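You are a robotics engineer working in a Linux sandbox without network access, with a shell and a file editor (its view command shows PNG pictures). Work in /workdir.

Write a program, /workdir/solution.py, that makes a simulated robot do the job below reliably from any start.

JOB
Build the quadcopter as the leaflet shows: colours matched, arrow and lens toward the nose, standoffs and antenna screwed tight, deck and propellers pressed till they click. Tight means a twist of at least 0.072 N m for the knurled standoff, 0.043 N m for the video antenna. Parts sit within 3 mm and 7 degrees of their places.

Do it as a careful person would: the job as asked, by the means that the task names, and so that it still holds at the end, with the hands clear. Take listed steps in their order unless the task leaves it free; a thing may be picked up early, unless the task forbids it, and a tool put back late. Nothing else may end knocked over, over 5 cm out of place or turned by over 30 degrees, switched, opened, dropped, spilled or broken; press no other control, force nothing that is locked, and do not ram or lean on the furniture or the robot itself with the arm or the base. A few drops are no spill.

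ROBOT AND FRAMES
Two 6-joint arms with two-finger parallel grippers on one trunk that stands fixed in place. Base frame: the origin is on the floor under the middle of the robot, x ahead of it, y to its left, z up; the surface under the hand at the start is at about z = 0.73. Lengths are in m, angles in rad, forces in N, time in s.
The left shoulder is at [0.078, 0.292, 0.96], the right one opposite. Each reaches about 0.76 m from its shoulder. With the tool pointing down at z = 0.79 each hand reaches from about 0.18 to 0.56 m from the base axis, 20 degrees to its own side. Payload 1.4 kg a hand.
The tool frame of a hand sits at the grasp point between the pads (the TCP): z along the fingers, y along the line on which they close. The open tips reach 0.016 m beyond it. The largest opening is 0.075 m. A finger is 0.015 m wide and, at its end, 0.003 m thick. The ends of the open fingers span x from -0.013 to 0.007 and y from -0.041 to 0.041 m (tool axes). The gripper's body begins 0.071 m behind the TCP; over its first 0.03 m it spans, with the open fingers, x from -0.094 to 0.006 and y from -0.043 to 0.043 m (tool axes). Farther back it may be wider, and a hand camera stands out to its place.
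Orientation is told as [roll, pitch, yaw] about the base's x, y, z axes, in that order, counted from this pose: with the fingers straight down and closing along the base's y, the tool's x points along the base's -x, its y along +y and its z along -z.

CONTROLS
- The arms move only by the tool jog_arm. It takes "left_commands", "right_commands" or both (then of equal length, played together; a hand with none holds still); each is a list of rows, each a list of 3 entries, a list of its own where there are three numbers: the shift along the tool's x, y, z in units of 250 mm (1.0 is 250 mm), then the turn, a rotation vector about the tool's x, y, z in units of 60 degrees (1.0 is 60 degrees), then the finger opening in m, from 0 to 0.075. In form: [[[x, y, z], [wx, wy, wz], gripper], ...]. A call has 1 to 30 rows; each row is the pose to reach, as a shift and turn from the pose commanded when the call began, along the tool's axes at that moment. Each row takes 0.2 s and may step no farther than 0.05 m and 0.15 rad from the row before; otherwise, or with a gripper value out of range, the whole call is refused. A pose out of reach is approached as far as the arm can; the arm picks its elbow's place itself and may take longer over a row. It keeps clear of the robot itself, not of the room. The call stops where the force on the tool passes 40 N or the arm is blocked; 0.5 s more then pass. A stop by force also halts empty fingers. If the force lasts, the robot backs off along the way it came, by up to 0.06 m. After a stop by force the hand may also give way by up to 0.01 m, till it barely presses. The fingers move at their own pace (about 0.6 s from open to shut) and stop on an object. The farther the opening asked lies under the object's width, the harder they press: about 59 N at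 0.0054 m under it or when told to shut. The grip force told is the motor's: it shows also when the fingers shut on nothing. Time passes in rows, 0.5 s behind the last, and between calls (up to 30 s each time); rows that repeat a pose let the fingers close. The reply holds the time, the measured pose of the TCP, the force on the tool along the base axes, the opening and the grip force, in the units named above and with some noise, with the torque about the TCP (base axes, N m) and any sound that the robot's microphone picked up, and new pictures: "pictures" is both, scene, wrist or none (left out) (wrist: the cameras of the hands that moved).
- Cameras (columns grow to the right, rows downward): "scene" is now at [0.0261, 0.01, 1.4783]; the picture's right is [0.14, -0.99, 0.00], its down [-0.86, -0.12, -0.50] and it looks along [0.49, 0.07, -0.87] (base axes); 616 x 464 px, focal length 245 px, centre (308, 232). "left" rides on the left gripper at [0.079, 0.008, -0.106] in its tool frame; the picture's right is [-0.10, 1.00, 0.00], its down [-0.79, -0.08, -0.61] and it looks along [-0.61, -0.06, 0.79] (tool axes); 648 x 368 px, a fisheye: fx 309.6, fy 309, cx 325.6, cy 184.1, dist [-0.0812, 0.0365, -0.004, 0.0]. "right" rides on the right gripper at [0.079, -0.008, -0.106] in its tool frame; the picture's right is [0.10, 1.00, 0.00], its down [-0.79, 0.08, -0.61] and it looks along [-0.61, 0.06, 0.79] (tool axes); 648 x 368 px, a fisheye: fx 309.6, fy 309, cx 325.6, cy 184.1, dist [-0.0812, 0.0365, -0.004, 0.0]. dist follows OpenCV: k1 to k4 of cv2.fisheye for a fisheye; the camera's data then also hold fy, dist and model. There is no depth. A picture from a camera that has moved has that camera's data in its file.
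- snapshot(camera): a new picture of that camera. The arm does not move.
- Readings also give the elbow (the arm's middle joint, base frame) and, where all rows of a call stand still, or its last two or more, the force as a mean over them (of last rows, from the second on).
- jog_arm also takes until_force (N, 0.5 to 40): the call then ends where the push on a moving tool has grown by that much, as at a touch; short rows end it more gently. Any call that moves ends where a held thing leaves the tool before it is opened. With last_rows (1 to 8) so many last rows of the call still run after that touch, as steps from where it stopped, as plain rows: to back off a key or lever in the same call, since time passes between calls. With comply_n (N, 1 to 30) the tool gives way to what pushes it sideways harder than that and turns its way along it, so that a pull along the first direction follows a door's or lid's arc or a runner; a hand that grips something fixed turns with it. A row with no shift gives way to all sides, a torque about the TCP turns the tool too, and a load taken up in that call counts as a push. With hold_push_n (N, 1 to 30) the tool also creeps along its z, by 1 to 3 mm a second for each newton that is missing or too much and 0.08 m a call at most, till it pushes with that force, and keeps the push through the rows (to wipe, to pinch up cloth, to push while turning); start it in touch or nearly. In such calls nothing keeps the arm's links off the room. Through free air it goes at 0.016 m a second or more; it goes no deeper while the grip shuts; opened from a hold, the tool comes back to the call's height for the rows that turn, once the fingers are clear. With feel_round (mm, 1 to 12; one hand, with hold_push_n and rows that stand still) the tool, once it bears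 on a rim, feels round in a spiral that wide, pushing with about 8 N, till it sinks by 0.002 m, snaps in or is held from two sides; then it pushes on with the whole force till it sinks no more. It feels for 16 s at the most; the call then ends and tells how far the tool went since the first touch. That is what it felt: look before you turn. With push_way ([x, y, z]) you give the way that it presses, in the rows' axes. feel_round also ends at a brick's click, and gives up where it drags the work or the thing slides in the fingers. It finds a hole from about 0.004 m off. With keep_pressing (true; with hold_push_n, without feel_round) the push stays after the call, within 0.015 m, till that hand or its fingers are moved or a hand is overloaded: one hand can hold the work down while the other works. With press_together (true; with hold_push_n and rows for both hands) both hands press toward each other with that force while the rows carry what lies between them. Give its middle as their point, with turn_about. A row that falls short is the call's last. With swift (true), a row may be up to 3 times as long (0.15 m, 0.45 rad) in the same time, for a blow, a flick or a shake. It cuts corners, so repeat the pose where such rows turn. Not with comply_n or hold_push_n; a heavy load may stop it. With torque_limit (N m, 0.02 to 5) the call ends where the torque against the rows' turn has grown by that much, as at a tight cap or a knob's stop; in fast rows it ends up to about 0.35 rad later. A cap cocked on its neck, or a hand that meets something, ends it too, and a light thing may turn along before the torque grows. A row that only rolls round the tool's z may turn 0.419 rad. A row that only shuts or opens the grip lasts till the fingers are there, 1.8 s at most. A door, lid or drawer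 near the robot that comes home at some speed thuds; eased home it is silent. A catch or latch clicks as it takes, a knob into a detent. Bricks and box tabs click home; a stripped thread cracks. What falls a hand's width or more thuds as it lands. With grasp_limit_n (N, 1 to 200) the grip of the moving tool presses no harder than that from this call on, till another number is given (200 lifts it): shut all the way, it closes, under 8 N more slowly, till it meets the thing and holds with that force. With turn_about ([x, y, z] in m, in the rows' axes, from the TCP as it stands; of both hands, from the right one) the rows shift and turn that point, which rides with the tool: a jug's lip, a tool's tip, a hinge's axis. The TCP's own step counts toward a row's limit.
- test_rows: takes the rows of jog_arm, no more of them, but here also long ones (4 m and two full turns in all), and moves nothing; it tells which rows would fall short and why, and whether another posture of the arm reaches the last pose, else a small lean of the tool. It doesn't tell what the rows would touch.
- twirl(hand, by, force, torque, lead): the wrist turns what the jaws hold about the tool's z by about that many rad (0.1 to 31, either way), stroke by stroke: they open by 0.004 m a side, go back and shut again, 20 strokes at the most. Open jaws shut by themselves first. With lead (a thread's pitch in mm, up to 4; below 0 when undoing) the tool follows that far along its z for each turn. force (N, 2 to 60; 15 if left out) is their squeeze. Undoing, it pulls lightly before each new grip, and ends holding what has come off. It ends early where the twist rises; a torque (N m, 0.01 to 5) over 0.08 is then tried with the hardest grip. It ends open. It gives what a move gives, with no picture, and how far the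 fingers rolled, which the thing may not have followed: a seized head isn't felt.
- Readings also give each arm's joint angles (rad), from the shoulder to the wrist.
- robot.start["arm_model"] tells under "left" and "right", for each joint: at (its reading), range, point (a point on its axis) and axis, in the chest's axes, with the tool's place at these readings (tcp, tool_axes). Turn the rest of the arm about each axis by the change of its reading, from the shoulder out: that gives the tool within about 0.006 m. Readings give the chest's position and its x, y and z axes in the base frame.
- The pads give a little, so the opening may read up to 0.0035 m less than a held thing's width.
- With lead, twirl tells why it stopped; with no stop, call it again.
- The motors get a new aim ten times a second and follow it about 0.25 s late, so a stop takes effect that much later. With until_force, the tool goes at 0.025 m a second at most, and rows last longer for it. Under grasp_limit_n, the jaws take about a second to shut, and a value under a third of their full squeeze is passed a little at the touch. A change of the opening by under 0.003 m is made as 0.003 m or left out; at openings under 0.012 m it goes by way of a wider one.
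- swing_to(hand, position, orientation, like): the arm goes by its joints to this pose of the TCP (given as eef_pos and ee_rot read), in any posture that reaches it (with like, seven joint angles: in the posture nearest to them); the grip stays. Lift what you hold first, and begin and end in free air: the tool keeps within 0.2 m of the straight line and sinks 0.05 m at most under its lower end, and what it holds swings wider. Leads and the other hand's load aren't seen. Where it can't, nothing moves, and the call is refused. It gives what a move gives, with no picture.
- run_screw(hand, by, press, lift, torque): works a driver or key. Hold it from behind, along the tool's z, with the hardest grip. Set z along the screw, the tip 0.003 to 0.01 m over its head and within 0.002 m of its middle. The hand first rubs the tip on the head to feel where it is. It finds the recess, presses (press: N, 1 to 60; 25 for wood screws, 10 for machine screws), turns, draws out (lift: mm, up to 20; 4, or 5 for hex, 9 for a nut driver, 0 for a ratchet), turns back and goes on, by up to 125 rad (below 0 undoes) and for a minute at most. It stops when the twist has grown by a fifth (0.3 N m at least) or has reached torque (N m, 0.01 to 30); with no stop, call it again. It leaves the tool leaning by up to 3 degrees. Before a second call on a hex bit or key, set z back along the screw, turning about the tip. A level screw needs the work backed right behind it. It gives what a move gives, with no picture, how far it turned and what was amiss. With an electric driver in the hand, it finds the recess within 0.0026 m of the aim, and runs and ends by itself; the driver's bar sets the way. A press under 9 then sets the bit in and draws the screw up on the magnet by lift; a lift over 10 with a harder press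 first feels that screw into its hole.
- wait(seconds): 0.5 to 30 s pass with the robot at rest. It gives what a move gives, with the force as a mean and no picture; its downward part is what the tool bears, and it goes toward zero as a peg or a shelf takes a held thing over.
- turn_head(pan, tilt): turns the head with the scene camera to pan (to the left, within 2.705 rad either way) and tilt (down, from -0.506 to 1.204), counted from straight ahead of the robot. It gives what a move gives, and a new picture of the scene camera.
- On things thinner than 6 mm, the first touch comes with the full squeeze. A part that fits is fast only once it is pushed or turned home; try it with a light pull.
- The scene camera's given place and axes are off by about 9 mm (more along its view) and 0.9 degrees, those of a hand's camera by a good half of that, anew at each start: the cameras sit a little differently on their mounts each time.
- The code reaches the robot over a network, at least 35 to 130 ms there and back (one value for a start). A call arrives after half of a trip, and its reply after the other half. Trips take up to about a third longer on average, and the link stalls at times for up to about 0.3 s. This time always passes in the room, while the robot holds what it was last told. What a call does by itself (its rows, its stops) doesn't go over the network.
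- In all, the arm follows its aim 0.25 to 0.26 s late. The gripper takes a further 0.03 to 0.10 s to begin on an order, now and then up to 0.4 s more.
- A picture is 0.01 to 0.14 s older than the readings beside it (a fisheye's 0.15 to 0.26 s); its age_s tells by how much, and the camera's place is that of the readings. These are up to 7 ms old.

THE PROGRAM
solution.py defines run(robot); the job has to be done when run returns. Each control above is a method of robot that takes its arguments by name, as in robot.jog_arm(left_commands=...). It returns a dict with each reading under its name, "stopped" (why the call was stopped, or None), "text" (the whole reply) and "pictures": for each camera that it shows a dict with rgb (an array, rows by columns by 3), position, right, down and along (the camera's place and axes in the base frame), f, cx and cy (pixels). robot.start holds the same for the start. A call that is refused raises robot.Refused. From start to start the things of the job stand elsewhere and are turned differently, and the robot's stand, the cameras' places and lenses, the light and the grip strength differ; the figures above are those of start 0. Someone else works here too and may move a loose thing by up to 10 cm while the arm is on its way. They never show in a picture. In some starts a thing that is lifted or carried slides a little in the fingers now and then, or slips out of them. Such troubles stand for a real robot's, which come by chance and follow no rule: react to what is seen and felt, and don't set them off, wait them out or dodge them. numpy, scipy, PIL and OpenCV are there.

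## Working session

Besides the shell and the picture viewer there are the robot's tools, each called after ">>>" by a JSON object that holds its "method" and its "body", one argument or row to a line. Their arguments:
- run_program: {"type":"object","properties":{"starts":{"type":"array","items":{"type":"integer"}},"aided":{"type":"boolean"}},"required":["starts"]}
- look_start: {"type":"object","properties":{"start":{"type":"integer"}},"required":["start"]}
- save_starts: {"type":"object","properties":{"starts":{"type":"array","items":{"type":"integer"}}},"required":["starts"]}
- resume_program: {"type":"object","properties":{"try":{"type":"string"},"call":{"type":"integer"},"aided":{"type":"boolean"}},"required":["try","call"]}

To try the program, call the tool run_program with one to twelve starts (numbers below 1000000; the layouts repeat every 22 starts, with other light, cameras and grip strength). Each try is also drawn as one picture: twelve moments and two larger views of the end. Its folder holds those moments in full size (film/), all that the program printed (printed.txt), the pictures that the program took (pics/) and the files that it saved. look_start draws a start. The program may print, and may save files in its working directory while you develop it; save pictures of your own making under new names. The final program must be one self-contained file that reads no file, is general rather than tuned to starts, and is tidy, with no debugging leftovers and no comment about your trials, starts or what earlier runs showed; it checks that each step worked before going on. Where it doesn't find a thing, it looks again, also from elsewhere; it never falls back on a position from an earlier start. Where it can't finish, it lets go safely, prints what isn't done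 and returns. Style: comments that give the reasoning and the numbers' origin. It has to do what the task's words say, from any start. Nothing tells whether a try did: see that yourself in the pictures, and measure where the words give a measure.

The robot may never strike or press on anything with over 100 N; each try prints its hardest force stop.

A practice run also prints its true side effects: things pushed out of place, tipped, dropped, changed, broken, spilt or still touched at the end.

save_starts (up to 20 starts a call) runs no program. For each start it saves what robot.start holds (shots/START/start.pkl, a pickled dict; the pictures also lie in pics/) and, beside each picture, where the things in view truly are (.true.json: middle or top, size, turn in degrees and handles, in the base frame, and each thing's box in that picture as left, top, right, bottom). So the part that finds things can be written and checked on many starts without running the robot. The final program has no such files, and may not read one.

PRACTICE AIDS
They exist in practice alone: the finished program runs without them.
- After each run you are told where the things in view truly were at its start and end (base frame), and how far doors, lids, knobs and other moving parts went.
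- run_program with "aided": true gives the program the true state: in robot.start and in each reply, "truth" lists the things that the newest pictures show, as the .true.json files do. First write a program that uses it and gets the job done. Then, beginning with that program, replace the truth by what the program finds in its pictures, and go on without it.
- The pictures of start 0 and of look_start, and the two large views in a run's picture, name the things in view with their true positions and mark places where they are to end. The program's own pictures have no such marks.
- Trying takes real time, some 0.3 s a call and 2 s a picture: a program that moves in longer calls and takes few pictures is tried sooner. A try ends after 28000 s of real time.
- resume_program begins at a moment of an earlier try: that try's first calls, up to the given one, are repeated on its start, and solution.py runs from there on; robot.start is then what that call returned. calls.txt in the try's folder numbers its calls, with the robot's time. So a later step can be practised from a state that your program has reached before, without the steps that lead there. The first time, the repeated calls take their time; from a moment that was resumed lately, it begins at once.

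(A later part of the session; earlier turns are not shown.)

```bash
cd /workdir && cat src/a_base.py src/b_paint.py src/b_solid.py src/c_parts.py
```

```text
import cv2
import numpy as np
from scipy.ndimage import maximum_filter1d
from scipy.spatial import ConvexHull
from scipy.spatial.transform import Rotation

MM = 1e-3
DEG = np.pi / 180
UP = np.array([0.0, 0.0, 1.0])


# ---------------------------------------------------------------------------
# Poses are 4 x 4 matrices, in metres.
# ---------------------------------------------------------------------------

def rot_x(a):
    c, s = np.cos(a), np.sin(a)
    return np.array([[1.0, 0, 0], [0, c, -s], [0, s, c]])


def rot_y(a):
    c, s = np.cos(a), np.sin(a)
    return np.array([[c, 0, s], [0, 1.0, 0], [-s, 0, c]])


def rot_z(a):
    c, s = np.cos(a), np.sin(a)
    return np.array([[c, -s, 0], [s, c, 0], [0, 0, 1.0]])


def rot_of(vector):
    return cv2.Rodrigues(np.asarray(vector, float))[0]


def vector_of(R):
    return Rotation.from_matrix(R).as_rotvec()


def pose(R=None, p=(0, 0, 0)):
    T = np.eye(4)
    if R is not None:
        T[:3, :3] = R
    T[:3, 3] = p
    return T


def inv(T):
    return pose(T[:3, :3].T, -T[:3, :3].T @ T[:3, 3])


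def apply(T, points):
    return np.asarray(points, float) @ T[:3, :3].T + T[:3, 3]


def shifted(T, by):
    return pose(T[:3, :3], T[:3, 3] + by)


def moved(T, step):
    """T shifted by step[:3] and turned about its own origin by step[3:]."""
    return pose(rot_of(step[3:]) @ T[:3, :3], T[:3, 3] + step[:3])


def step_between(A, B):
    """The step that moved() needs to get from A to B."""
    return np.r_[B[:3, 3] - A[:3, 3], vector_of(B[:3, :3] @ A[:3, :3].T)]


def norm(v):
    return float(np.linalg.norm(v))


def unit(v):
    return v / np.maximum(np.linalg.norm(v, axis=-1, keepdims=True), 1e-12)


def wrap(a):
    return (a + np.pi) % (2 * np.pi) - np.pi


def yaw_of(T):
    return np.arctan2(T[1, 0] - T[0, 1], T[0, 0] + T[1, 1])


def angle_between(a, b):
    return float(np.arctan2(norm(np.cross(a, b)), np.dot(a, b)))


def swing(a, b):
    """The least rotation that takes the direction a to b."""
    return rot_of(unit(np.cross(a, b)) * angle_between(a, b))


# ---------------------------------------------------------------------------
# Colours relative to the table's: log brightness of upper and of side faces and
# its spread; hue as red - green and green - blue, and its spread along and across.
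# ---------------------------------------------------------------------------

PAINTS = {
    "table": (0.05, -0.29, 0.10, 0.000, 0.000, 0.030, 0.030),
    "black": (-0.65, -0.96, 0.25, -0.041, -0.138, 0.059, 0.042),
    "orange": (-0.29, -0.62, 0.25, 0.526, 0.368, 0.158, 0.081),
    "red": (-0.32, -0.65, 0.25, 0.866, -0.022, 0.203, 0.099),
    "blue": (-0.29, -0.62, 0.25, -0.316, -0.632, 0.171, 0.086),
    "steel": (0.17, -0.17, 0.25, 0.000, -0.072, 0.044, 0.036),
    "brass": (-0.22, -0.55, 0.25, 0.250, 0.550, 0.151, 0.078),
    "grey": (0.10, -0.24, 0.25, -0.038, -0.154, 0.062, 0.043),
    "green": (-0.57, -0.89, 0.25, -0.522, 0.196, 0.141, 0.075),
    "purple": (-0.34, -0.67, 0.25, 0.242, -0.681, 0.175, 0.088),
    "white": (0.32, -0.02, 0.25, -0.032, -0.095, 0.050, 0.038),
    "yellow": (-0.22, -0.55, 0.25, 0.200, 0.650, 0.166, 0.084),
    "teal": (-0.20, -0.53, 0.25, -0.541, 0.000, 0.138, 0.073),
    "hole": (-1.36, -1.64, 0.25, 0.000, -0.044, 0.039, 0.034),
    "finger": (-0.75, -1.06, 0.25, -0.015, -0.074, 0.045, 0.036),
    "slate": (-0.42, -0.74, 0.25, -0.035, -0.140, 0.059, 0.042),
    "label": (0.32, -0.02, 0.25, -0.032, -0.095, 0.050, 0.038),
}
PAINT_NO = {name: i for i, name in enumerate(PAINTS)}


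# ---------------------------------------------------------------------------
# Shapes: unions of convex solids, given in mm, that rays can be cast at.
# ---------------------------------------------------------------------------

def prism(outline, z0, z1, paint):
    return np.array([(x, y, z) for z in (z0, z1) for x, y in outline], float), paint


def box(x0, x1, y0, y1, z0, z1, paint):
    return prism([(x0, y0), (x1, y0), (x1, y1), (x0, y1)], z0, z1, paint)


def lathe(x, y, profile, paint, n=16):
    """An upright round solid from (radius, z) pairs, as wide on average as the true circle."""
    a = np.arange(n) * 2 * np.pi / n
    k = np.pi / n / np.sin(np.pi / n)
    return np.array([(x + k * r * np.cos(t), y + k * r * np.sin(t), z) for r, z in profile for t in a]), paint


def rod(x, y, r, z0, z1, paint, n=16):
    return lathe(x, y, [(r, z0), (r, z1)], paint, n)


def turned(solid, R, shift=(0, 0, 0)):
    return solid[0] @ R.T + shift, solid[1]


def fence(x, y0, y1, wall, z0, z1, paint):
    """Four walls round the floor from -x to x and from y0 to y1."""
    return [box(-x - wall, -x, y0 - wall, y1 + wall, z0, z1, paint),
            box(x, x + wall, y0 - wall, y1 + wall, z0, z1, paint),
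            box(-x, x, y0 - wall, y0, z0, z1, paint), box(-x, x, y1, y1 + wall, z0, z1, paint)]


class Shape:
    """Planes for ray casting, and points along the edges for fitting to pictures."""

    def __init__(self, solids, spacing=1.2):
        self.solids = solids
        faces, ends, sides, part, first = [], [], [], [], 0
        for points, _ in solids:
            hull = ConvexHull(points)
            eq = hull.equations
            face = (np.abs(eq[:, None] - eq[None]).max(axis=2) < 1e-5).argmax(axis=1)
            faces.append(eq[np.unique(face)] * [1, 1, 1, MM])
            for i, others in enumerate(hull.neighbors):
                for k, j in enumerate(others):
                    if i < j and face[i] != face[j]:
                        a, b = np.delete(hull.simplices[i], k)
                        n = int(np.ceil(norm(points[a] - points[b]) / spacing - 0.2))
                        ends += [(first + a, first + b)] * n
                        sides += [(eq[i, :3], eq[j, :3])] * n
                        part += list((np.arange(n) + 0.5) / max(n, 1))
            first += len(points)
        self.corners = np.vstack([p for p, _ in solids]) * MM
        self.ends, self.part, self.sides = np.array(ends), np.array(part)[:, None], np.array(sides)
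        # Any share of the points, taken by rank, lies evenly along the edges.
        self.spacing, self.rank = spacing * MM, np.arange(len(ends)) * 0.618034 % 1
        a, b = self.corners[self.ends[:, 0]], self.corners[self.ends[:, 1]]
        self.points, self.tangents = a + (b - a) * self.part, unit(b - a)
        self.sharp = (self.sides[:, 0] * self.sides[:, 1]).sum(axis=1) < np.cos(50 * DEG)
        self.faces = faces
        owner = np.repeat(np.arange(len(solids)), [len(p) for p, _ in solids])
        self.hulls = [np.vstack([self.corners[owner == k], self.points[(owner[self.ends[:, 0]] == k) & (self.rank < 0.06)]])
                      for k in range(len(solids))]
        self.paint = np.array([PAINT_NO[c] for _, c in solids])
        self.middles = np.array([(p.min(axis=0) + p.max(axis=0)) / 2 for p, _ in solids]) * MM
        self.radii = np.array([np.linalg.norm(p * MM - m, axis=1).max() for (p, _), m in zip(solids, self.middles)])
        self.low, self.high = self.corners.min(axis=0), self.corners.max(axis=0)
        self.middle = (self.low + self.high) / 2
        self.radius = np.linalg.norm(self.corners - self.middle, axis=1).max()

    def cast(self, origin, rays, depth, paint, normal, R):
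        """Enters the hits that are nearer than depth; R turns the normals into the caller's axes."""
        to = self.middles - origin
        along = rays @ to.T
        near = (along ** 2 > (to ** 2).sum(axis=1) - self.radii ** 2) & (along > -self.radii)
        for k in np.flatnonzero(near.any(axis=0)):
            i = np.flatnonzero(near[:, k])
            planes = self.faces[k]
            slope = rays[i] @ planes[:, :3].T
            t = -(planes[:, :3] @ origin + planes[:, 3]) / np.where(slope == 0, 1e-12, slope)
            enter = np.where(slope < 0, t, -np.inf)
            face = enter.argmax(axis=1)
            enter = enter.max(axis=1)
            hit = (enter < np.where(slope < 0, np.inf, t).min(axis=1)) & (enter > 0) & (enter < depth[i])
            i = i[hit]
            depth[i], paint[i], normal[i] = enter[hit], self.paint[k], planes[face[hit], :3] @ R.T


def cast(things, origin, rays):
    """Depth, paint and normal of what the rays hit first among things, a list of (shape, pose)."""
    depth, paint, normal = np.full(len(rays), 9.0), np.zeros(len(rays), int), np.zeros((len(rays), 3))
    for shape, T in things:
        to = apply(T, shape.middle) - origin
        if ((rays @ to) ** 2 > to @ to - shape.radius ** 2).any():
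            shape.cast(apply(inv(T), origin), rays @ T[:3, :3], depth, paint, normal, T[:3, :3])
    return depth, paint, normal


# ---------------------------------------------------------------------------
# The things of the job, measured in close pictures (mm). Each has z up as it
# is built in; the frame's nose, the arrow and the lens point along y.
# ---------------------------------------------------------------------------

DIAGONALS = [np.pi / 4 + k * np.pi / 2 for k in range(4)]
PATCHES = ["red", "blue", "red", "blue"]
STUD, PEG, PIN, MOTOR = 33.94, 16.97, 18.38, 127.3  # from the frame's middle, along a diagonal
BED = 14.3  # the frame's upper face


def fourfold(*solids):
    return [turned(solid, rot_z(a)) for a in DIAGONALS for solid in solids]


def post(x, r, z0, z1, paint="steel"):
    return lathe(x, 0, [(r, z0), (r, z1 - 1), (r - 1, z1)], paint, 12)


def hole(x, r, z):
    return rod(x, 0, r, z, z + 0.05, "hole", 12)


def frame_solids():
    body = [(s * x, t * y) for s in (1, -1) for t in (1, -1) for x, y in ((32, 34), (18, 42.5))]
    solids = [prism(body, BED - 3, BED, "black"), box(-18, 18, -88, 78, BED - 3, BED, "black")]
    solids += [turned(box(10, 38.2, -6.15, 6.15, BED, BED + 0.1, paint), rot_z(a))
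               for a, paint in zip(DIAGONALS, PATCHES)]
    solids += fourfold(post(STUD, 2, BED, BED + 16.5), post(PEG, 1.6, BED, BED + 6.3),
                       rod(34.5, 0, 5.7, 0, BED - 3, "hole"))
    solids += [box(-11.6, 11.6, y - 4.7, y + 4.7, 0, BED - 3, "hole") for y in (64, -72)]
    solids += fence(12, 49, 73, 2.5, BED, BED + 9, "orange")[:3] + [box(-12, 12, 73, 75.5, BED, BED + 4.3, "orange")]
    solids += fence(14, -63, -45, 2.5, BED, BED + 8, "orange")
    return solids + [rod(0, -79, 6, BED, BED + 4, "brass"), rod(0, -79, 2.7, BED + 4, BED + 10, "brass", 12)]


def motor_arm_solids(paint):
    """Along x, with the origin where the frame's middle will be."""
    top = BED + 5.2
    return [box(11, MOTOR, -7.95, 7.95, BED, top, "black"), rod(MOTOR, 0, 14.9, BED - 0.3, top - 0.3, "black", 24),
            rod(MOTOR, 0, 13.4, top - 0.3, 24, "hole", 24),
            lathe(MOTOR, 0, [(13.7, 24), (13.7, 37), (11.5, 39.1)], paint, 24), post(MOTOR, 2, 39.1, 47),
            box(71.9, 84.2, -8.4, 8.4, BED - 0.45, top + 0.45, paint), hole(PEG, 2.2, top), hole(STUD, 2.2, top),
            lathe(MOTOR, 0, [(8.5, -0.3), (11.1, BED - 0.3)], "hole")]


def propeller_solids(paint, twist):
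    blade = np.array([(x, s * w, 3.44 + s * w * twist + d) for x, w in ((5.6, 4.1), (27.7, 8), (50, 5.9), (62, 1.95))
                      for s in (1, -1) for d in (-0.6, 0.6)]), paint
    return [lathe(0, 0, [(6.55, 0), (6.55, 12), (5.6, 15.2), (3.1, 17.3)], paint), blade, turned(blade, rot_z(np.pi))]


def battery_solids():
    e = 1.6
    body = [(s * (15 - a), t * (30 - b), z) for s in (1, -1) for t in (1, -1)
            for a, b, d in ((0, e, e), (e, 0, e), (e, e, 0)) for z in (d, 27.3 - d)]
    return [(np.array(body), "black"), box(-11.2, 11.2, -23.4, 23.4, 27.3, 27.4, "label")]


def finger_solids(side):
    """One finger in the tool's axes, with its pad at y = 0."""
    kink = [(-25.8, 0.6, -9), (-25.8, 3.6, -9), (6, 0.5, -9), (6, 6.5, -9)]
    tip = [(x, y, z) for x, z in ((-7.4, 16), (4.5, 16), (6, 14)) for y in (0.4, 2.7)]
    back = [(-48, 0.9, -39.2), (-48, 11, -39.2), (-48, 2.4, -60), (-48, 22, -60)]
    root = [(5.7, 0.7, -60), (6.8, 22.9, -51), (6, 25.8, -60)]
    slide = [(x, y, z) for x, z in ((-62, -47), (-95, -54), (-95, -66), (-48, -66)) for y in (0, 20)]
    return [(np.array(points, float) * [1, side, 1], "finger") for points in (tip + kink, kink + back + root, back + slide)]


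SHAPES = {
    "frame": Shape(frame_solids()),
    "red arm": Shape(motor_arm_solids("red")),
    "blue arm": Shape(motor_arm_solids("blue")),
    "clamp plate": Shape([box(-29, 29, -29, 29, 0, 3, "grey")] + fourfold(hole(STUD, 2.2, 3), rod(PIN, 0, 1.3, 3, 25.5, "steel", 12))),
    "standoff": Shape([lathe(0, 0, [(5.4, 0), (6, 0.6), (6, 29.4), (5.4, 30)], "brass"), post(0, 2.3, 30, 36), hole(0, 2.2, -0.05)]),
    "power board": Shape([box(-18, 18, -18, 18, 0, 7.4, "slate"), box(-18, 18, -18, 18, 7.4, 8.8, "green")] + fourfold(hole(PIN, 1.75, 8.8))),
    "flight controller": Shape([box(-18, 18, -18, 18, 0, 11.5, "purple"), box(-3.5, 3.5, -15, 1, 11.5, 11.6, "label"),
                                prism([(-9.8, 1), (9.8, 1), (0, 15.4)], 11.5, 11.6, "label")] + fourfold(hole(PIN, 1.8, 11.5))),
    "receiver": Shape([box(-13, 13, -8, 8, 0, 19, "yellow")]),
    "nose camera": Shape([box(-11, 11, -11, 11, 0, 22.4, "white"), turned(rod(0, 0, 6.4, 11, 22.3, "hole"), rot_x(-np.pi / 2), (0, 0, 12.5))]),
    "antenna": Shape([rod(0, 0, 6, 0, 10, "brass"), rod(0, 0, 2.2, 10, 50, "black", 12), rod(0, 0, 8, 50, 66, "teal")]),
    "deck": Shape([box(-29, 29, -35, 35, 0, 3, "black")] + fence(15.8, -31, 31, 3, 3, 12.6, "orange") + fourfold(hole(STUD, 2.75, 3))),
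    "battery": Shape(battery_solids()),
    "red propeller": Shape(propeller_solids("red", 0.32)),
    "blue propeller": Shape(propeller_solids("blue", -0.32)),
    "bar": Shape([box(-120, 120, -13, 13, 0, 19, "white")], 2.5),
    "stand": Shape([box(-105, 105, -35, 35, 0, 3, "white")] + [box(x - 20, x + 20, -20, 20, 3, 12, "white") for x in (-60, 60)], 2.5),
    "rack": Shape([box(-115, 115, -20, 20, 0, 5, "white")], 2.5),
    "leaflet": Shape([turned(box(0, 1, -210, 210, 0, 297, "white"), rot_y(20 * DEG))], 5),
    "table": Shape([box(-350, 350, -500, 500, -25, 0, "table")], 8),
}
FINGERS = [Shape(finger_solids(side), 1.5) for side in (1, -1)]
PALM = Shape([box(-94, 6, -43, 43, -84, -66, "finger"), rod(-44, 0, 30, -198, -84, "finger")], 8)
for _finger in FINGERS:  # only the free ends are true enough to be fitted
    _finger.rank[(_finger.points[:, 2] < -0.05) | (_finger.points[:, 0] < -0.04)] = np.inf
```

```bash
cd /workdir && cat src/d_arm.py src/e_belief.py
```

```text
# ---------------------------------------------------------------------------
# The arms. Links and joint ranges are those of robot.start["arm_model"].
# ---------------------------------------------------------------------------

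JOINT_LOW = np.array([-2.583, -1.536, 0.035, -1.536, 0.035, -2.059])
JOINT_HIGH = np.array([3.019, 2.059, 3.054, 1.536, 3.107, 2.059])
LINKS = np.array([(0.02, 0, 0), (0, 0, 0.264), (-0.06, 0, 0.245), (0, 0, 0.074), (0.044, 0, 0.1663)])
# How far a joint trails its aim while it moves (rad): its friction over its stiffness.
TRAIL = np.array([0.0038, 0.011, 0.0065, 0.005, 0.006, 0.005])
WIDEST = 0.075


class Arm:
    """The kinematics of one arm, its readings, and what it was last told."""

    def __init__(self, name, reply):
        self.name = name
        self.side = 1 if name == "right" else -1
        self.base = np.array([0.06, -0.3 * self.side, 0.96])
        self.read(reply)
        self.aim, self.opening = self.q.copy(), min(self.gap, WIDEST)
        # The aim's lead over the joint at which it begins to move up, and down.
        self.lead_up, self.lead_down = TRAIL.copy(), -TRAIL

    def chain(self, q):
        """Points on the six joint axes, the axes, and the tool's pose."""
        A = rot_z(self.side * q[0])
        p = self.base + A @ LINKS[0]
        points, axes = [self.base], [self.side * UP]
        for k in (1, 2, 3):
            points.append(p)
            axes.append(A[:, 1])
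            A = A @ rot_y(q[k])
            p = p + A @ LINKS[k]
        B = A @ rot_x(self.side * (q[4] - np.pi / 2)) @ rot_z(self.side * q[5])
        axes += [self.side * A[:, 0], self.side * B[:, 2]]
        return np.array(points + [p, p]), np.array(axes), pose(B, p + B @ LINKS[4])

    def forward(self, q):
        return self.chain(q)[2]

    def jacobian(self, q, point):
        points, axes, _ = self.chain(q)
        return np.vstack([np.cross(axes, point - points).T, axes.T])

    def inverse(self, T):
        """The elbow-up joint angles for a tool pose, or None out of reach."""
        wrist = T[:3, 3] - T[:3, :3] @ LINKS[4] - self.base
        heading = np.arctan2(wrist[1], wrist[0])
        M = rot_z(-heading) @ T[:3, :3]
        pitch = np.arctan2(M[0, 2], M[2, 2]) % (2 * np.pi)
        out = np.hypot(wrist[0], wrist[1]) - LINKS[0, 0] - LINKS[3, 2] * np.sin(pitch)
        up = wrist[2] - LINKS[3, 2] * np.cos(pitch)
        a, b = LINKS[1, 2], np.hypot(LINKS[2, 0], LINKS[2, 2])
        cos = (out * out + up * up - a * a - b * b) / (2 * a * b)
        if abs(cos) >= 1:
            return None
        bend = np.arccos(cos)
        shoulder = np.arctan2(out, up) - np.arctan2(b * np.sin(bend), a + b * cos)
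        elbow = bend + np.arctan2(-LINKS[2, 0], LINKS[2, 2])
        return np.array([self.side * heading, shoulder, elbow, pitch - shoulder - elbow,
                         np.pi / 2 - self.side * np.arcsin(M[1, 2]), self.side * np.arctan2(M[1, 0], M[1, 1])])

    def read(self, reply):
        """The joints read in steps of 1.5 mrad; the TCP's place, given to 0.1 mm, refines them."""
        q = np.delete(reply[self.name + "_joint angles"], 2)
        p = self.forward(q)[:3, 3]
        J = self.jacobian(q, p)[:3]
        miss = np.array(reply[self.name + "_eef_pos"]) - p
        self.q = q + J.T @ np.linalg.solve(J @ J.T + np.eye(3) * 0.1 ** 2, miss)
        self.gap = reply[self.name + "_finger_gap"]
        self.squeeze = reply[self.name + "_finger_force"]
        self.force = np.array(reply.get(self.name + "_mean force") or reply[self.name + "_ft_force"])
        self.torque = np.array(reply[self.name + "_wrist_torque"])

    def aims_along(self, path):
        """Aims that draw each joint along the path against its friction; one that is there is left alone."""
        aims, aim, at = [], self.aim, self.q
        for q in path:
            moves = np.abs(q - at) > 0.0005
            aim = np.where(moves, q + np.where(q > at, self.lead_up, self.lead_down), aim)
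            at = np.where(moves, q, at)
            aims.append(aim)
        return aims

    def learn(self, way):
        """After a move through free air, in which each joint last went the given way."""
        lead = np.clip(self.aim - self.q, -0.06, 0.06)
        change = np.where(way > 0, lead - self.lead_up, np.where(way < 0, lead - self.lead_down, 0))
        self.lead_up, self.lead_down = self.lead_up + 0.7 * change, self.lead_down + 0.7 * change

    def fill(self, aims):
        """The aims with more between them, so that no row passes 0.05 m or 0.15 rad."""
        rows, last = [], self.aim
        for aim in aims:
            for n in range(1, 200):
                between = np.linspace(last, aim, n + 1)
                poses = [self.forward(q) for q in between]
                steps = np.array([step_between(A, B) for A, B in zip(poses, poses[1:])]).reshape(-1, 2, 3)
                if (np.linalg.norm(steps, axis=2) < (0.048, 0.144)).all():
                    break
            rows += list(between[1:])
            last = aim
        return rows

    def rows(self, aims, opening):
        back = inv(self.forward(self.aim))
        poses = [back @ self.forward(aim) for aim in aims]
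        return [[(T[:3, 3] / 0.25).tolist(), (vector_of(T[:3, :3]) / (60 * DEG)).tolist(), float(opening)]
                for T in poses]


# ---------------------------------------------------------------------------
# One Kalman filter holds the errors of everything that is not known exactly:
# the joints' zeros, the cameras' mounts, and the pose of each thing relative to
# what carries it. So every picture improves the hands' calibration as well.
# ---------------------------------------------------------------------------

TABLE = 0.73


def spread(xy, z, tilt, yaw):
    """A pose's covariance from standard deviations in mm and degrees."""
    return np.diag(np.array([xy * MM, xy * MM, z * MM, tilt * DEG, tilt * DEG, yaw * DEG]) ** 2)


def lever(by):
    """Takes a small motion to the same motion told at a point that lies so far off."""
    A = np.eye(6)
    A[:3, 3:] = np.cross(np.eye(3), by).T
    return A


def twice(R):
    return np.kron(np.eye(2), R)


class Belief:
    def __init__(self):
        self.P = np.zeros((0, 0))
        self.bodies = []

    def enter(self, body, covariance):
        n, m = len(self.P), len(covariance)
        self.P = np.pad(self.P, (0, m))
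        self.P[n:, n:] = covariance
        self.bodies.append(body)
        return slice(n, n + m)

    def update(self, H, information, pull):
        """Takes in a measurement of H x, given as its information matrix and vector."""
        PH = self.P @ H.T
        gain = PH @ np.linalg.inv(np.eye(len(H)) + information @ H @ PH)
        P = self.P - gain @ information @ PH.T
        self.P = (P + P.T) / 2
        step = gain @ pull
        for body in self.bodies:
            body.correct(step[body.index])

    def transform(self, index, rows):
        """The errors at index become rows times all the errors."""
        self.P[index] = rows @ self.P
        self.P[:, index] = self.P @ rows.T


class Body:
    """Something rigid that stands in the room (parent None) or is carried by another body."""

    def __init__(self, belief, parent, local, covariance):
        self.belief, self.parent, self.local = belief, parent, local
        self.index = belief.enter(self, covariance)

    @property
    def pose(self):
        return self.local if self.parent is None else self.parent.pose @ self.local

    def correct(self, step):
        self.local = moved(self.local, step)

    def axes(self):
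        return np.eye(6) if self.parent is None else twice(self.parent.pose[:3, :3])

    def motion(self, point):
        """How the errors move this body, at that point and in base axes."""
        H = np.zeros((6, len(self.belief.P))) if self.parent is None else self.parent.motion(point)
        H[:, self.index] += lever(point - self.pose[:3, 3]) @ self.axes()
        return H

    def attach(self, parent):
        T = self.pose
        H = self.motion(T[:3, 3]) - (0 if parent is None else parent.motion(T[:3, 3]))
        self.parent, self.local = parent, T if parent is None else inv(parent.pose) @ T
        self.belief.transform(self.index, self.axes().T @ H)

    def loosen(self, covariance):
        """It may have moved by that much, in base axes."""
        self.belief.P[self.index, self.index] += self.axes().T @ covariance @ self.axes()

    def put(self, parent, T, covariance):
        """Forgets what was known of the pose."""
        self.parent, self.local = parent, T if parent is None else inv(parent.pose) @ T
        self.belief.P[self.index] = 0
        self.belief.P[:, self.index] = 0
        self.loosen(covariance)


class Thing(Body):
    def __init__(self, belief, kind, T, covariance):
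        super().__init__(belief, None, T, covariance)
        self.kind, self.shape = kind, SHAPES[kind]

    @property
    def middle(self):
        return apply(self.pose, self.shape.middle)

    def pieces(self):
        return [(self.shape, self.pose)]


# The hand cameras' nominal mounts, as the task gives them.
def mount_of(side):
    R = rot_z(-side * 5.6 * DEG) @ rot_y(-37.75 * DEG) @ rot_z(np.pi / 2)
    return pose(R, (0.0795, -side * 0.0078, -0.106))


class Hand:
    """Where a hand truly is: its arm's readings with errors in the joints' zeros and in the
    shoulder's place, and a sway that changes with the posture."""

    ERRORS = np.diag(np.r_[np.array([1, 1, 1, 2, 2, 2]) * DEG, np.array([2, 2, 4]) * MM] ** 2)
    SWAY = spread(0.8, 0.8, 0.35, 0.35)

    def __init__(self, belief, arm):
        self.belief, self.arm, self.name = belief, arm, arm.name
        self.errors = np.zeros(15)
        self.index = belief.enter(self, np.block([[self.ERRORS, np.zeros((9, 6))], [np.zeros((6, 9)), self.SWAY]]))
        self.q, self.gap = arm.q, arm.gap
        self.correct(0)
        self.camera = Body(belief, self, mount_of(arm.side), spread(5, 5, 0.5, 0.5))
        self.white = None

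    def correct(self, step):
        self.errors = self.errors + step
        self.pose = self.pose_at(self.q)

    def pose_at(self, q):
        return moved(shifted(self.arm.forward(q + self.errors[:6]), self.errors[6:9]), self.errors[9:])

    def joints_for(self, T):
        """The readings at which the tool is truly at T, or None."""
        q = self.arm.inverse(shifted(moved(T, -self.errors[9:]), -self.errors[6:9]))
        return None if q is None else q - self.errors[:6]

    def motion(self, point):
        H = np.zeros((6, len(self.belief.P)))
        H[:, self.index] = np.c_[self.arm.jacobian(self.q + self.errors[:6], point), np.eye(6, 3),
                                 lever(point - self.pose[:3, 3])]
        return H

    def stand(self, q, gap):
        travel = norm(q - self.q)
        self.q, self.gap = q, gap
        keep = np.exp(-travel / 3 - (travel / 0.6) ** 2)
        sway = slice(self.index.stop - 6, self.index.stop)
        self.belief.P[sway] *= keep
        self.belief.P[:, sway] *= keep
        self.belief.P[sway, sway] += (1 - keep ** 2) * self.SWAY
        self.errors[9:] *= keep
        self.correct(0)

    def pieces(self):
        fingers = [(shape, self.pose @ pose(None, (0, side * self.gap / 2, 0))) for shape, side in zip(FINGERS, (1, -1))]
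        return fingers + [(PALM, self.pose)]
```

```bash
cd /workdir && cat src/f_see.py; cat dev.py boot.py rd.py rec.py ex2.py t.py
```

```text
# ---------------------------------------------------------------------------
# Pictures, and fitting a shape's edges to them.
# ---------------------------------------------------------------------------

TONES = np.array(list(PAINTS.values()))
SHARPEN_HUE = np.array([1, 2, 2], np.float32)  # hue tells things apart better than brightness: shadows lack it


class Lens:
    """A fisheye after OpenCV's model."""

    def __init__(self, data):
        self.f, self.centre, self.k = np.array([data["f"], data["fy"]]), np.array([data["cx"], data["cy"]]), data["dist"]
        self.rows, self.columns = data["rgb"].shape[:2]
        self.grid = np.stack(np.meshgrid(np.arange(2, self.columns, 4), np.arange(2, self.rows, 4)), axis=-1) - 0.5
        flat = (self.grid - self.centre) / self.f
        angles = np.linspace(0, 1.5, 200)
        off = np.interp(np.linalg.norm(flat, axis=2), self.bent(angles), angles)[..., None]
        self.rays = np.concatenate([unit(flat) * np.sin(off), np.cos(off)], axis=2)

    def bent(self, t):
        return t * (1 + t * t * (self.k[0] + t * t * (self.k[1] + t * t * self.k[2])))

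    def project(self, P):
        r = np.hypot(P[..., 0], P[..., 1]) + 1e-12
        return P[..., :2] * (self.bent(np.minimum(np.arctan2(r, P[..., 2]), 1.5)) / r)[..., None] * self.f + self.centre

    def shows(self, uv):
        """Some lenses draw a dark circle just beyond 305 px."""
        return (np.abs(uv[..., 1] - self.rows / 2) < self.rows / 2 - 3) & (np.linalg.norm(uv - self.centre, axis=-1) < 305)


def sample(image, uv, how=cv2.INTER_LINEAR):
    uv = uv.astype(np.float32)
    return cv2.remap(image, uv[..., 0], uv[..., 1], how, borderMode=cv2.BORDER_REPLICATE)


def opponent(rgb):
    return cv2.transform(rgb, np.array([[1 / 3, 1 / 3, 1 / 3], [1, -1, 0], [0, 1, -1]], np.float32))


class Picture:
    """A hand camera's picture, with its colours relative to the table's around each pixel."""

    def __init__(self, hand, data):
        self.hand, self.q, self.gap = hand, hand.q, hand.gap
        self.rgb, self.lens = data["rgb"], Lens(data)
        self.small = cv2.resize(self.rgb.astype(np.float32), self.lens.grid.shape[1::-1], interpolation=cv2.INTER_AREA) + 1
        self.masks = {}
        self.recall()

    def recall(self):
        """Sets the belief's hand where it was for this picture."""
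        self.hand.stand(self.q, self.gap)
        self.camera = self.hand.camera.pose
        self.eye, self.back = self.camera[:3, 3], inv(self.camera)

    def project(self, points):
        return self.lens.project(apply(self.back, points))

    def covered(self, pieces):
        """Where these pieces are in the picture."""
        mask = np.zeros(self.rgb.shape[:2], np.uint8)
        for shape, T in pieces:
            for hull in shape.hulls:
                P = apply(self.back @ T, hull)
                P = P[P[:, 2] > 0.3 * np.linalg.norm(P, axis=1)]
                if len(P) > 2:
                    cv2.fillConvexPoly(mask, cv2.convexHull(np.rint(self.lens.project(P)).astype(np.int32)), 1)
        return mask

    def bare(self, near, far, wide):
        """Which cells of the small picture look past the hand at that part of the table."""
        rays = self.lens.rays @ self.camera[:3, :3].T
        at = self.eye + rays * ((self.eye[2] - TABLE) / np.maximum(-rays[..., 2:], 1e-3))
        hand = cv2.dilate(self.covered(self.hand.pieces())[2::4, 2::4], np.ones((3, 3), np.uint8))
        return (hand == 0) & self.lens.shows(self.lens.grid) & (at[..., 0] > near) & (at[..., 0] < far) & (np.abs(at[..., 1]) < wide)

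    def develop(self):
        """Evens out colour cast, exposure and soft shadows by the pixels of the table's hue."""
        small = opponent(self.small / self.hand.white)
        level = np.log(small[..., 0])
        weight = self.bare(0.15, 0.95, 0.6) * np.exp(-(np.hypot(small[..., 1], small[..., 2]) / small[..., 0] / 0.045) ** 2) + 1e-6
        order = np.argsort(level, axis=None)
        field = level.flat[order[np.searchsorted(np.cumsum(weight.flat[order]), weight.sum() / 2)]]
        for reach, tolerance in ((14, 0.45), (5, 0.25)):
            w = weight * np.exp(-((level - field) / tolerance) ** 2 / 2)
            field = field + cv2.GaussianBlur(w * (level - field), (0, 0), reach) / (cv2.GaussianBlur(w, (0, 0), reach) + 0.02)
        field = cv2.resize(np.exp(field).astype(np.float32), self.rgb.shape[1::-1])
        colour = opponent(self.rgb / self.hand.white / field[..., None])
        self.colour = np.dstack([cv2.GaussianBlur(colour[..., 0], (0, 0), 0.6), cv2.GaussianBlur(colour[..., 1:], (0, 0), 0.9)])
        self.level = np.log(self.colour[..., 0] + 0.05)
        self.hue = self.colour[..., 1:] / (self.colour[..., :1] + 0.25)
        self.bare_odds = self.density(0)
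        return self

    def density(self, paint):
        top, side, sd, a, b, along, across = TONES[paint].astype(np.float32)
        turn = np.arctan2(b, a)
        off = cv2.transform(self.hue, np.c_[rot_z(-turn)[:2, :2], [-np.hypot(a, b), 0]] / [[along], [across]])
        light = (self.level - np.clip(self.level, min(top, side), max(top, side))) / sd
        return (1 + (light ** 2 + off[..., 0] ** 2 + off[..., 1] ** 2) / 8) ** -5.5 / ((sd + abs(top - side) / 2.5) * along * across)

    def likeness(self, paint):
        """How surely each pixel has that paint rather than the table's or some other, from 0 to 1."""
        if paint not in self.masks:
            odds = self.density(paint)
            self.masks[paint] = odds / (odds + (2 * self.bare_odds if paint else 0) + 6)
        return self.masks[paint]


def tone(paint, normal):
    """The colour expected of a face, and its spread."""
    top, side, sd, a, b, along, across = TONES[paint].T
    level = np.exp(np.where(paint == 0, top, side + (top - side) * np.clip(normal[:, 2], 0, 1)))
    return np.c_[level - 0.05, a * (level + 0.2), b * (level + 0.2)], np.c_[sd * level, along * (level + 0.2), along * (level + 0.2)]


class Outline:
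    """The edges of some pieces that a picture should show, as points about 3 px apart."""

    def __init__(self, picture, pieces, others, apart=3.0):
        f = picture.lens.f[0]
        points, normals = [], []
        for shape, T in pieces:
            P = apply(T, shape.points)
            distance = np.linalg.norm(P - picture.eye, axis=1)
            ray = (P - picture.eye) / distance[:, None]
            facing = np.einsum("nkj,nj->nk", shape.sides, ray @ T[:3, :3]) < 0
            across = np.cross(ray, shape.tangents @ T[:3, :3].T)
            length = np.linalg.norm(across, axis=1)
            keep = ((facing[:, 0] != facing[:, 1]) | (shape.sharp & facing[:, 0])) & (length > 0.25)
            keep &= shape.rank < shape.spacing * length * f / distance / apart
            points.append(P[keep])
            normals.append(across[keep] / length[keep, None])
        P, across = np.vstack(points), np.vstack(normals)
        keep = picture.lens.shows(picture.project(P))
        P, across = P[keep], across[keep]
        distance = np.linalg.norm(P - picture.eye, axis=1)
        ray = (P - picture.eye) / distance[:, None]
        # Rays to either side tell which paints meet at each point, and whether it is hidden.
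        self.steps = np.array([0, -0.9, 0.9, -2.5, 2.5])
        rays = unit(ray + across * self.steps[:, None, None] / f).reshape(-1, 3)
        own = cast(pieces, picture.eye, rays)
        rest = cast(others, picture.eye, rays)
        mine = own[0] < rest[0]
        depth, paint = (np.where(mine, a, b).reshape(5, -1) for a, b in zip(own[:2], rest[:2]))
        normal = np.where(mine[:, None], own[2], rest[2]).reshape(5, -1, 3)
        differ = (paint[1] != paint[2]) | (((normal[1] * normal[2]).sum(axis=1) < 0.7) & (paint[1] != PAINT_NO["finger"]))
        keep = (depth[0] > distance - 0.0004) & differ & mine.reshape(5, -1)[1:3].any(axis=0)
        self.points, self.paint, self.mine = P[keep], paint[:, keep], mine.reshape(5, -1)[:, keep]
        self.gain = across[keep] * f / distance[keep, None]
        self.uv = picture.project(self.points)
        self.way = picture.project(self.points + across[keep] * distance[keep, None] / f) - self.uv
        (a, da), (b, db) = tone(paint[1, keep], normal[1, keep]), tone(paint[2, keep], normal[2, keep])
        self.contrast, self.doubt = b - a, np.hypot(da, db) + 0.02

    def __len__(self):
        return len(self.points)

    def slopes(self, centre):
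        """Pixels across each edge for a small motion told at centre."""
        return np.c_[self.gain, np.cross(self.points - centre, self.gain)]

    def scan(self, picture, reach):
        """Looks along each point's normal for steps in colour of the kind expected there."""
        offsets = np.arange(-reach - 1, reach + 1.01, 0.5)
        colour = sample(picture.colour, self.uv[:, None] + self.way[:, None] * offsets[:, None], cv2.INTER_CUBIC)
        step = colour[:, 4:] - colour[:, :-4]
        size = np.linalg.norm(step * SHARPEN_HUE, axis=2)
        seen, due = step / self.doubt[:, None], (self.contrast / self.doubt)[:, None]
        share = np.clip((seen * due).sum(axis=2) / ((due * due).sum(axis=2) + 1e-6), 0.3, 1.1)
        odd = ((seen - share[..., None] * due) ** 2).sum(axis=2) / share ** 2
        low, mid, high = size[:, :-2], size[:, 1:-1], size[:, 2:]
        self.offsets = offsets[3:-3] + np.clip(0.25 * (low - high) / np.minimum(low - 2 * mid + high, -1e-6), -0.25, 0.25)
        self.worth = ((mid >= low) & (mid > high)) * mid ** 2 / (mid ** 2 + 0.09 ** 2) * (0.05 + 0.95 / (1 + (odd[:, 1:-1] / 6) ** 2))
        self.brighter = np.sign(step[:, 1:-1, 0])

    def nearest(self, expected, sigma):
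        """The best step near the expected offsets: where it is, its weight, and on which side it is brighter."""
        worth = self.worth * np.exp(-0.5 * ((self.offsets - expected[:, None]) / sigma) ** 2)
        best = np.arange(len(self)), worth.argmax(axis=1)
        return self.offsets[best], worth[best], self.brighter[best]

    def agreement(self, picture, shifts):
        """How well the paints beside the edges agree with the picture, for each shift in pixels."""
        score, total = np.zeros(len(shifts)), 1e-9
        for own in (True, False):
            for paint in np.unique(self.paint[3:][self.mine[3:] == own]):
                k, i = np.nonzero((self.paint[3:] == paint) & (self.mine[3:] == own))
                uv = (self.uv[i] + self.way[i] * self.steps[3 + k, None])[::len(i) // 80 + 1]
                weight = np.sqrt(len(i)) * (1 if own else 0.6)
                score += weight * sample(picture.likeness(paint), uv + shifts[:, None]).mean(axis=1)
                total += weight
        return score / total


class Fit:
    """The pose of a rigid set of pieces in one picture, sought from T within the covariance S."""

    def __init__(self, picture, pieces, others, T, S):
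        self.quality = self.support = self.paints = 0.0
        self.count, self.pose = 0, T
        local = [(shape, inv(T) @ where) for shape, where in pieces]

        def outline(apart=3.0):
            return Outline(picture, [(shape, self.pose @ where) for shape, where in local], others, apart)

        edges = outline()
        if len(edges) < 10:
            return
        J = edges.slopes(T[:3, 3])
        doubt = np.sqrt(np.percentile(((J @ S) * J).sum(axis=1), 80))
        if doubt > 1.5:
            self.pose = self.slid(picture, edges, S)
        prior = np.linalg.inv(S + spread(0.2, 0.2, 0.2, 0.2))
        rounds = [(4, 3, 2.2), (2.2, 1.6, 1.2)] if doubt > 1.5 else [(2.2, 1.6, 1.2)]
        for sigmas in rounds + [(1.2, 0.9, 0.8, 0.8)]:
            edges = outline()
            if len(edges) < 10:
                return
            edges.scan(picture, int(2 * sigmas[0] + 2))
            J, before, x = edges.slopes(self.pose[:3, 3]), step_between(T, self.pose), np.zeros(6)
            for sigma in sigmas:
                offset, weight, brighter = edges.nearest(J @ x, sigma)
                # Blur in a picture with gamma moves all edges a little toward their dark or bright side.
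                K = np.c_[J, brighter]
                A, b = (K.T * weight) @ K / (0.7 * sigma) ** 2, (K.T * weight) @ offset / (0.7 * sigma) ** 2
                A[6, 6] += 1 / 0.2 ** 2
                self.bias = b[6] / A[6, 6]
                A, b = A[:6, :6] - np.outer(A[:6, 6], A[:6, 6]) / A[6, 6], b[:6] - A[:6, 6] * b[6] / A[6, 6]
                x = np.linalg.solve(A + prior, b - prior @ before)
            self.pose = moved(self.pose, x)
        self.information, self.pull = A, b + A @ before
        self.count, self.edges = len(edges), edges
        self.support = float(edges.nearest(J @ x, 1.0)[1].mean())
        self.paints = float(edges.agreement(picture, np.zeros((1, 2)))[0])
        self.quality = np.sqrt(self.support * self.paints)

    def slid(self, picture, edges, S):
        """The pose after the likeliest shift across the line of sight."""
        middle = edges.points.mean(axis=0)
        flow = (picture.project(middle + np.eye(3) * 1e-4) - picture.project(middle)).T @ lever(middle - self.pose[:3, 3])[:3] / 1e-4
        C = flow @ S @ flow.T
        reach = min(3 * np.sqrt(C.diagonal().max()), 60)
        shifts = np.stack(np.meshgrid(*[np.linspace(-reach, reach, 2 * int(reach / 2.5) + 3)] * 2), axis=-1).reshape(-1, 2)
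        cost = ((shifts @ np.linalg.inv(C)) * shifts).sum(axis=1)
        shifts, cost = shifts[cost < 11], cost[cost < 11]
        best = shifts[np.argmax(edges.agreement(picture, shifts) - 0.006 * cost)]
        return moved(self.pose, S @ flow.T @ np.linalg.solve(C, best))
import glob,json,time,pickle,sys
SRC=sorted(glob.glob('/workdir/src/*.py'))
for _f in SRC: exec(compile(open(_f).read(),_f,'exec'))
from rd import calls
np.set_printoptions(precision=2,suppress=True,linewidth=190)
SC=np.repeat([MM,DEG],3)
NAMES={'quadcopter frame':'frame','red motor arm':'red arm','blue motor arm':'blue arm','arm clamp plate':'clamp plate','green power board':'power board','radio receiver':'receiver','small flight battery':'battery','knurled standoff':'standoff'}
def truth(s):
    seen={}
    for c in ('scene','left','right'):
        for t in json.load(open(f'shots/{s%22}/pics/000_{c}.true.json'))['things']: seen[(t['name'],tuple(t['centre']))]=t
    out=[]
    for t in seen.values():
        k=NAMES.get(t['name'],t['name']);R=rot_z(t['yaw']*DEG)
        if k.endswith(' arm'): R=R@rot_y(-t['tilt']*DEG)
        if k=='standoff': R=None
        if R is not None: out.append((k,pose(R,t['centre'])@pose(None,-SHAPES[k].middle),t['tilt'] not in(0,8)))
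    return out
def mont(ims,cols,name='v/a.png',size=None):
    if size: ims=[cv2.resize(np.ascontiguousarray(i),(size,size),interpolation=cv2.INTER_AREA) for i in ims]
    ims=list(ims)
    while len(ims)%cols: ims.append(np.zeros_like(ims[0]))
    cv2.imwrite(name,np.vstack([np.hstack(ims[k:k+cols]) for k in range(0,len(ims),cols)]))
def overlay(pic,uv,text='',sc=4,size=260,half=None):
    c=((uv.min(0)+uv.max(0))/2).astype(int);h=min(290,half or int((uv.max(0)-uv.min(0)).max()/2+10))
    im=np.pad(pic.rgb[:,:,::-1],((300,300),(300,300),(0,0)))[c[1]-h+300:c[1]+h+300,c[0]-h+300:c[0]+h+300];sc=size*2/(2*h)
    im=cv2.resize((255*(im/255.)**.7).astype(np.uint8),(size*2,size*2),interpolation=cv2.INTER_CUBIC)
    for p in (uv-c+h+.5)*sc-.5: cv2.circle(im,(int(round(p[0]*16)),int(round(p[1]*16))),26,(0,255,0),-1,cv2.LINE_AA,4)
    im=np.ascontiguousarray(cv2.resize(im,(size,size),interpolation=cv2.INTER_AREA)[::-1,::-1]);cv2.putText(im,text,(3,14),0,.45,(0,255,255),1);return im
exec(open('dev.py').read())
def relative(pic,body,T):
    return body.motion(T[:3,3])-pic.hand.camera.motion(T[:3,3])
def take(B,pic,H,fit):
    d=fit.edges.points.mean(0)-pic.eye;F=spread(.1,.1,.25,.25);F[:3,:3]+=np.outer(d,d)*.004**2
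    A=np.linalg.inv(np.eye(6)+fit.information@F);B.update(H,A@fit.information,A@fit.pull);pic.recall()
def survey(s,run='007'):
    C=calls(f'{run}_start{s}');B=Belief();H={n:Hand(B,Arm(n,C[0][2])) for n in('left','right')};pics=[]
    for c in C[1:9]:
        for n,h in H.items():
            h.arm.read(c[2]);h.stand(h.arm.q,h.arm.gap);pics.append(Picture(h,c[2]['pictures'][n]))
    for h in H.values():
        px=[]
        for p in pics:
            if p.hand is h: p.recall();px.append(p.small[p.bare(.33,.62,.42)])
        px=np.vstack(px);h.white=np.median(px/px.mean(1,keepdims=True),0).astype(np.float32)
    for p in pics: p.recall();p.develop()
    for p in pics[:8]:
        p.recall();h=p.hand;T=h.pose;Hm=relative(p,h,T);f=Fit(p,h.pieces()[:2],h.pieces()[2:],T,Hm@B.P@Hm.T+spread(.5,.5,.1,.1))
        if f.support>.4: take(B,p,Hm,f)
        p.ff=f
    return B,H,pics
def track(B,pics,things,minq=.45,maxd=.48):
    out=[]
    for t in things:
        for p in sorted(pics,key=lambda p:norm(p.eye-t.middle)):
            p.recall()
            if norm(p.eye-t.middle)>maxd or not p.lens.shows(p.project(t.middle)) or p.covered(p.hand.pieces())[tuple(np.rint(p.project(t.middle)).astype(int)[::-1])]: continue
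            T=t.pose;Hm=relative(p,t,T);S=Hm@B.P@Hm.T+spread(.5,.5,.3,.3)
            f=Fit(p,t.pieces(),p.hand.pieces()+[x for o in things if o is not t and norm(o.middle-t.middle)<.15 for x in o.pieces()],T,S)
            if f.quality>minq: take(B,p,Hm,f)
            if f.count: out.append((t,p,f,step_between(T,f.pose)))
    return out
ORDER=['flight controller','power board','receiver','battery','frame','red propeller','blue propeller','red arm','blue arm','nose camera','clamp plate']
def known(B,s): return [Thing(B,k,T,spread(.6,.4,2 if 'prop' in k else .5,.5)) for k,T,lean in sorted(truth(s),key=lambda t:ORDER.index(t[0])) if not lean]
import pickle,cv2
def calls(run,pics=True):
    out=[];f=open(f'runs/{run}/calls.pkl','rb')
    while True:
        try: c=pickle.load(f)
        except (EOFError,pickle.UnpicklingError): return out
        if pics and isinstance(c[2],dict):
            for p in c[2]['pictures'].values(): p['rgb']=cv2.imdecode(p['rgb'],1)
        out.append(c)


import pickle, time
class Recorder:
    def __init__(s, robot):
        s.robot=robot; s.start=robot.start; s.Refused=robot.Refused; s.n=0
        s.f=open('calls.pkl','wb'); s.put('start',{},robot.start)
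    def put(s,name,kw,r):
        if isinstance(r,dict):
            r=dict(r); r['pictures']={c:{**p,'rgb':cv2.imencode('.png',p['rgb'])[1]} for c,p in r.get('pictures',{}).items()}
        pickle.dump((name,kw,r,time.time(),time.process_time()),s.f); s.f.flush()
    def __getattr__(s,name):
        def call(**kw):
            s.n+=1
            try: r=getattr(s.robot,name)(**kw)
            except s.Refused as e: s.put(name,kw,str(e)); raise
            s.put(name,kw,r); return r
        return call
def run(robot):
    robot=Recorder(robot)
    arms=[Arm(n,robot.start) for n in('left','right')];log=[]
    def go(goals,hold=1,**kw):
        A={a:a.fill(a.aims_along(p)) for a,p in goals.items()};n=max(len(x) for x in A.values())+hold
        A={a:x+[x[-1]]*(n-len(x)) for a,x in A.items()};way={a:(p[-1]-([a.q]+p)[-2]) for a,p in goals.items()}
        for k in range(0,n,30):
            r=robot.jog_arm(**{a.name+'_commands':a.rows(x[k:k+30],a.opening) for a,x in A.items()},**(kw if k+30>=n else {}))
            for a in A: a.aim=A[a][k:k+30][-1]
        for a in A:
            q0=a.q;a.read(r)
            if r['stopped'] or 'out of reach' in r['text']: print('STOP',r['stopped']);a.aim=a.q.copy()
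            else: a.learn(np.where(np.abs(way[a])>.0005,way[a],0))
            log.append((a.name,goals[a][-1],q0,a.aim,a.q))
        return r
    D=np.diag([-1.,1,-1])
    def view(a,x,y,t,z=1.07,yaw=0):
        R=rot_z(-a.side*yaw*DEG)@rot_y(-t*DEG)@D
        return a.inverse(pose(R,np.array([x,-a.side*y,z])-R@[.079,0,-.106]))
    for x,y,t,yaw in((.16,.16,0,0),(.30,.15,5,0),(.40,.16,14,0),(.43,.22,26,0),(.42,.37,26,8),(.38,.38,14,8),(.28,.39,5,8),(.17,.38,0,8)):
        go({a:[view(a,x,y,t,yaw=yaw)] for a in arms},pictures='wrist')
    robot.turn_head(pan=0,tilt=1.0)
    rng=np.random.default_rng(1)
    for x,y in((.38,.13),(.48,.2)):
        T={a:pose(rot_z(rng.uniform(-1,1))@D,(x,-a.side*y,.90)) for a in arms}
        for k in range(3):
            for a in arms: T[a]=shifted(T[a],np.r_[rng.normal(0,.002,2),-.004])
            for it in range(4): go({a:[a.inverse(T[a])] for a in arms},hold=it%2*0)
    pickle.dump(log,open('log.pkl','wb'))
exec(open('boot.py').read())
s=4;t0=time.time()
B,H,pics=survey(s);print(time.time()-t0,[(round(p.ff.support,2),round(p.ff.paints,2)) for p in pics[:8]])
for h in H.values(): print(step_between(mount_of(h.arm.side),h.camera.local)/SC)
things=known(B,s);R=track(B,pics,things);print(time.time()-t0,len(R))
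for h in H.values(): print(h.errors[:6]/DEG,h.errors[6:9]/MM,step_between(mount_of(h.arm.side),h.camera.local)/SC)
for t in things: print(t.kind,' '.join('%.2f/%.2f'%(f.support,f.paints) for a,p,f,x in R if a is t))
mont([overlay(p,p.ff.edges.uv,size=230) for p in pics[:2]]+[overlay(p,f.edges.uv,'%.2f %.2f'%(f.support,f.paints),size=230) for t,p,f,x in R[::len(R)//22][:22]],6)
```

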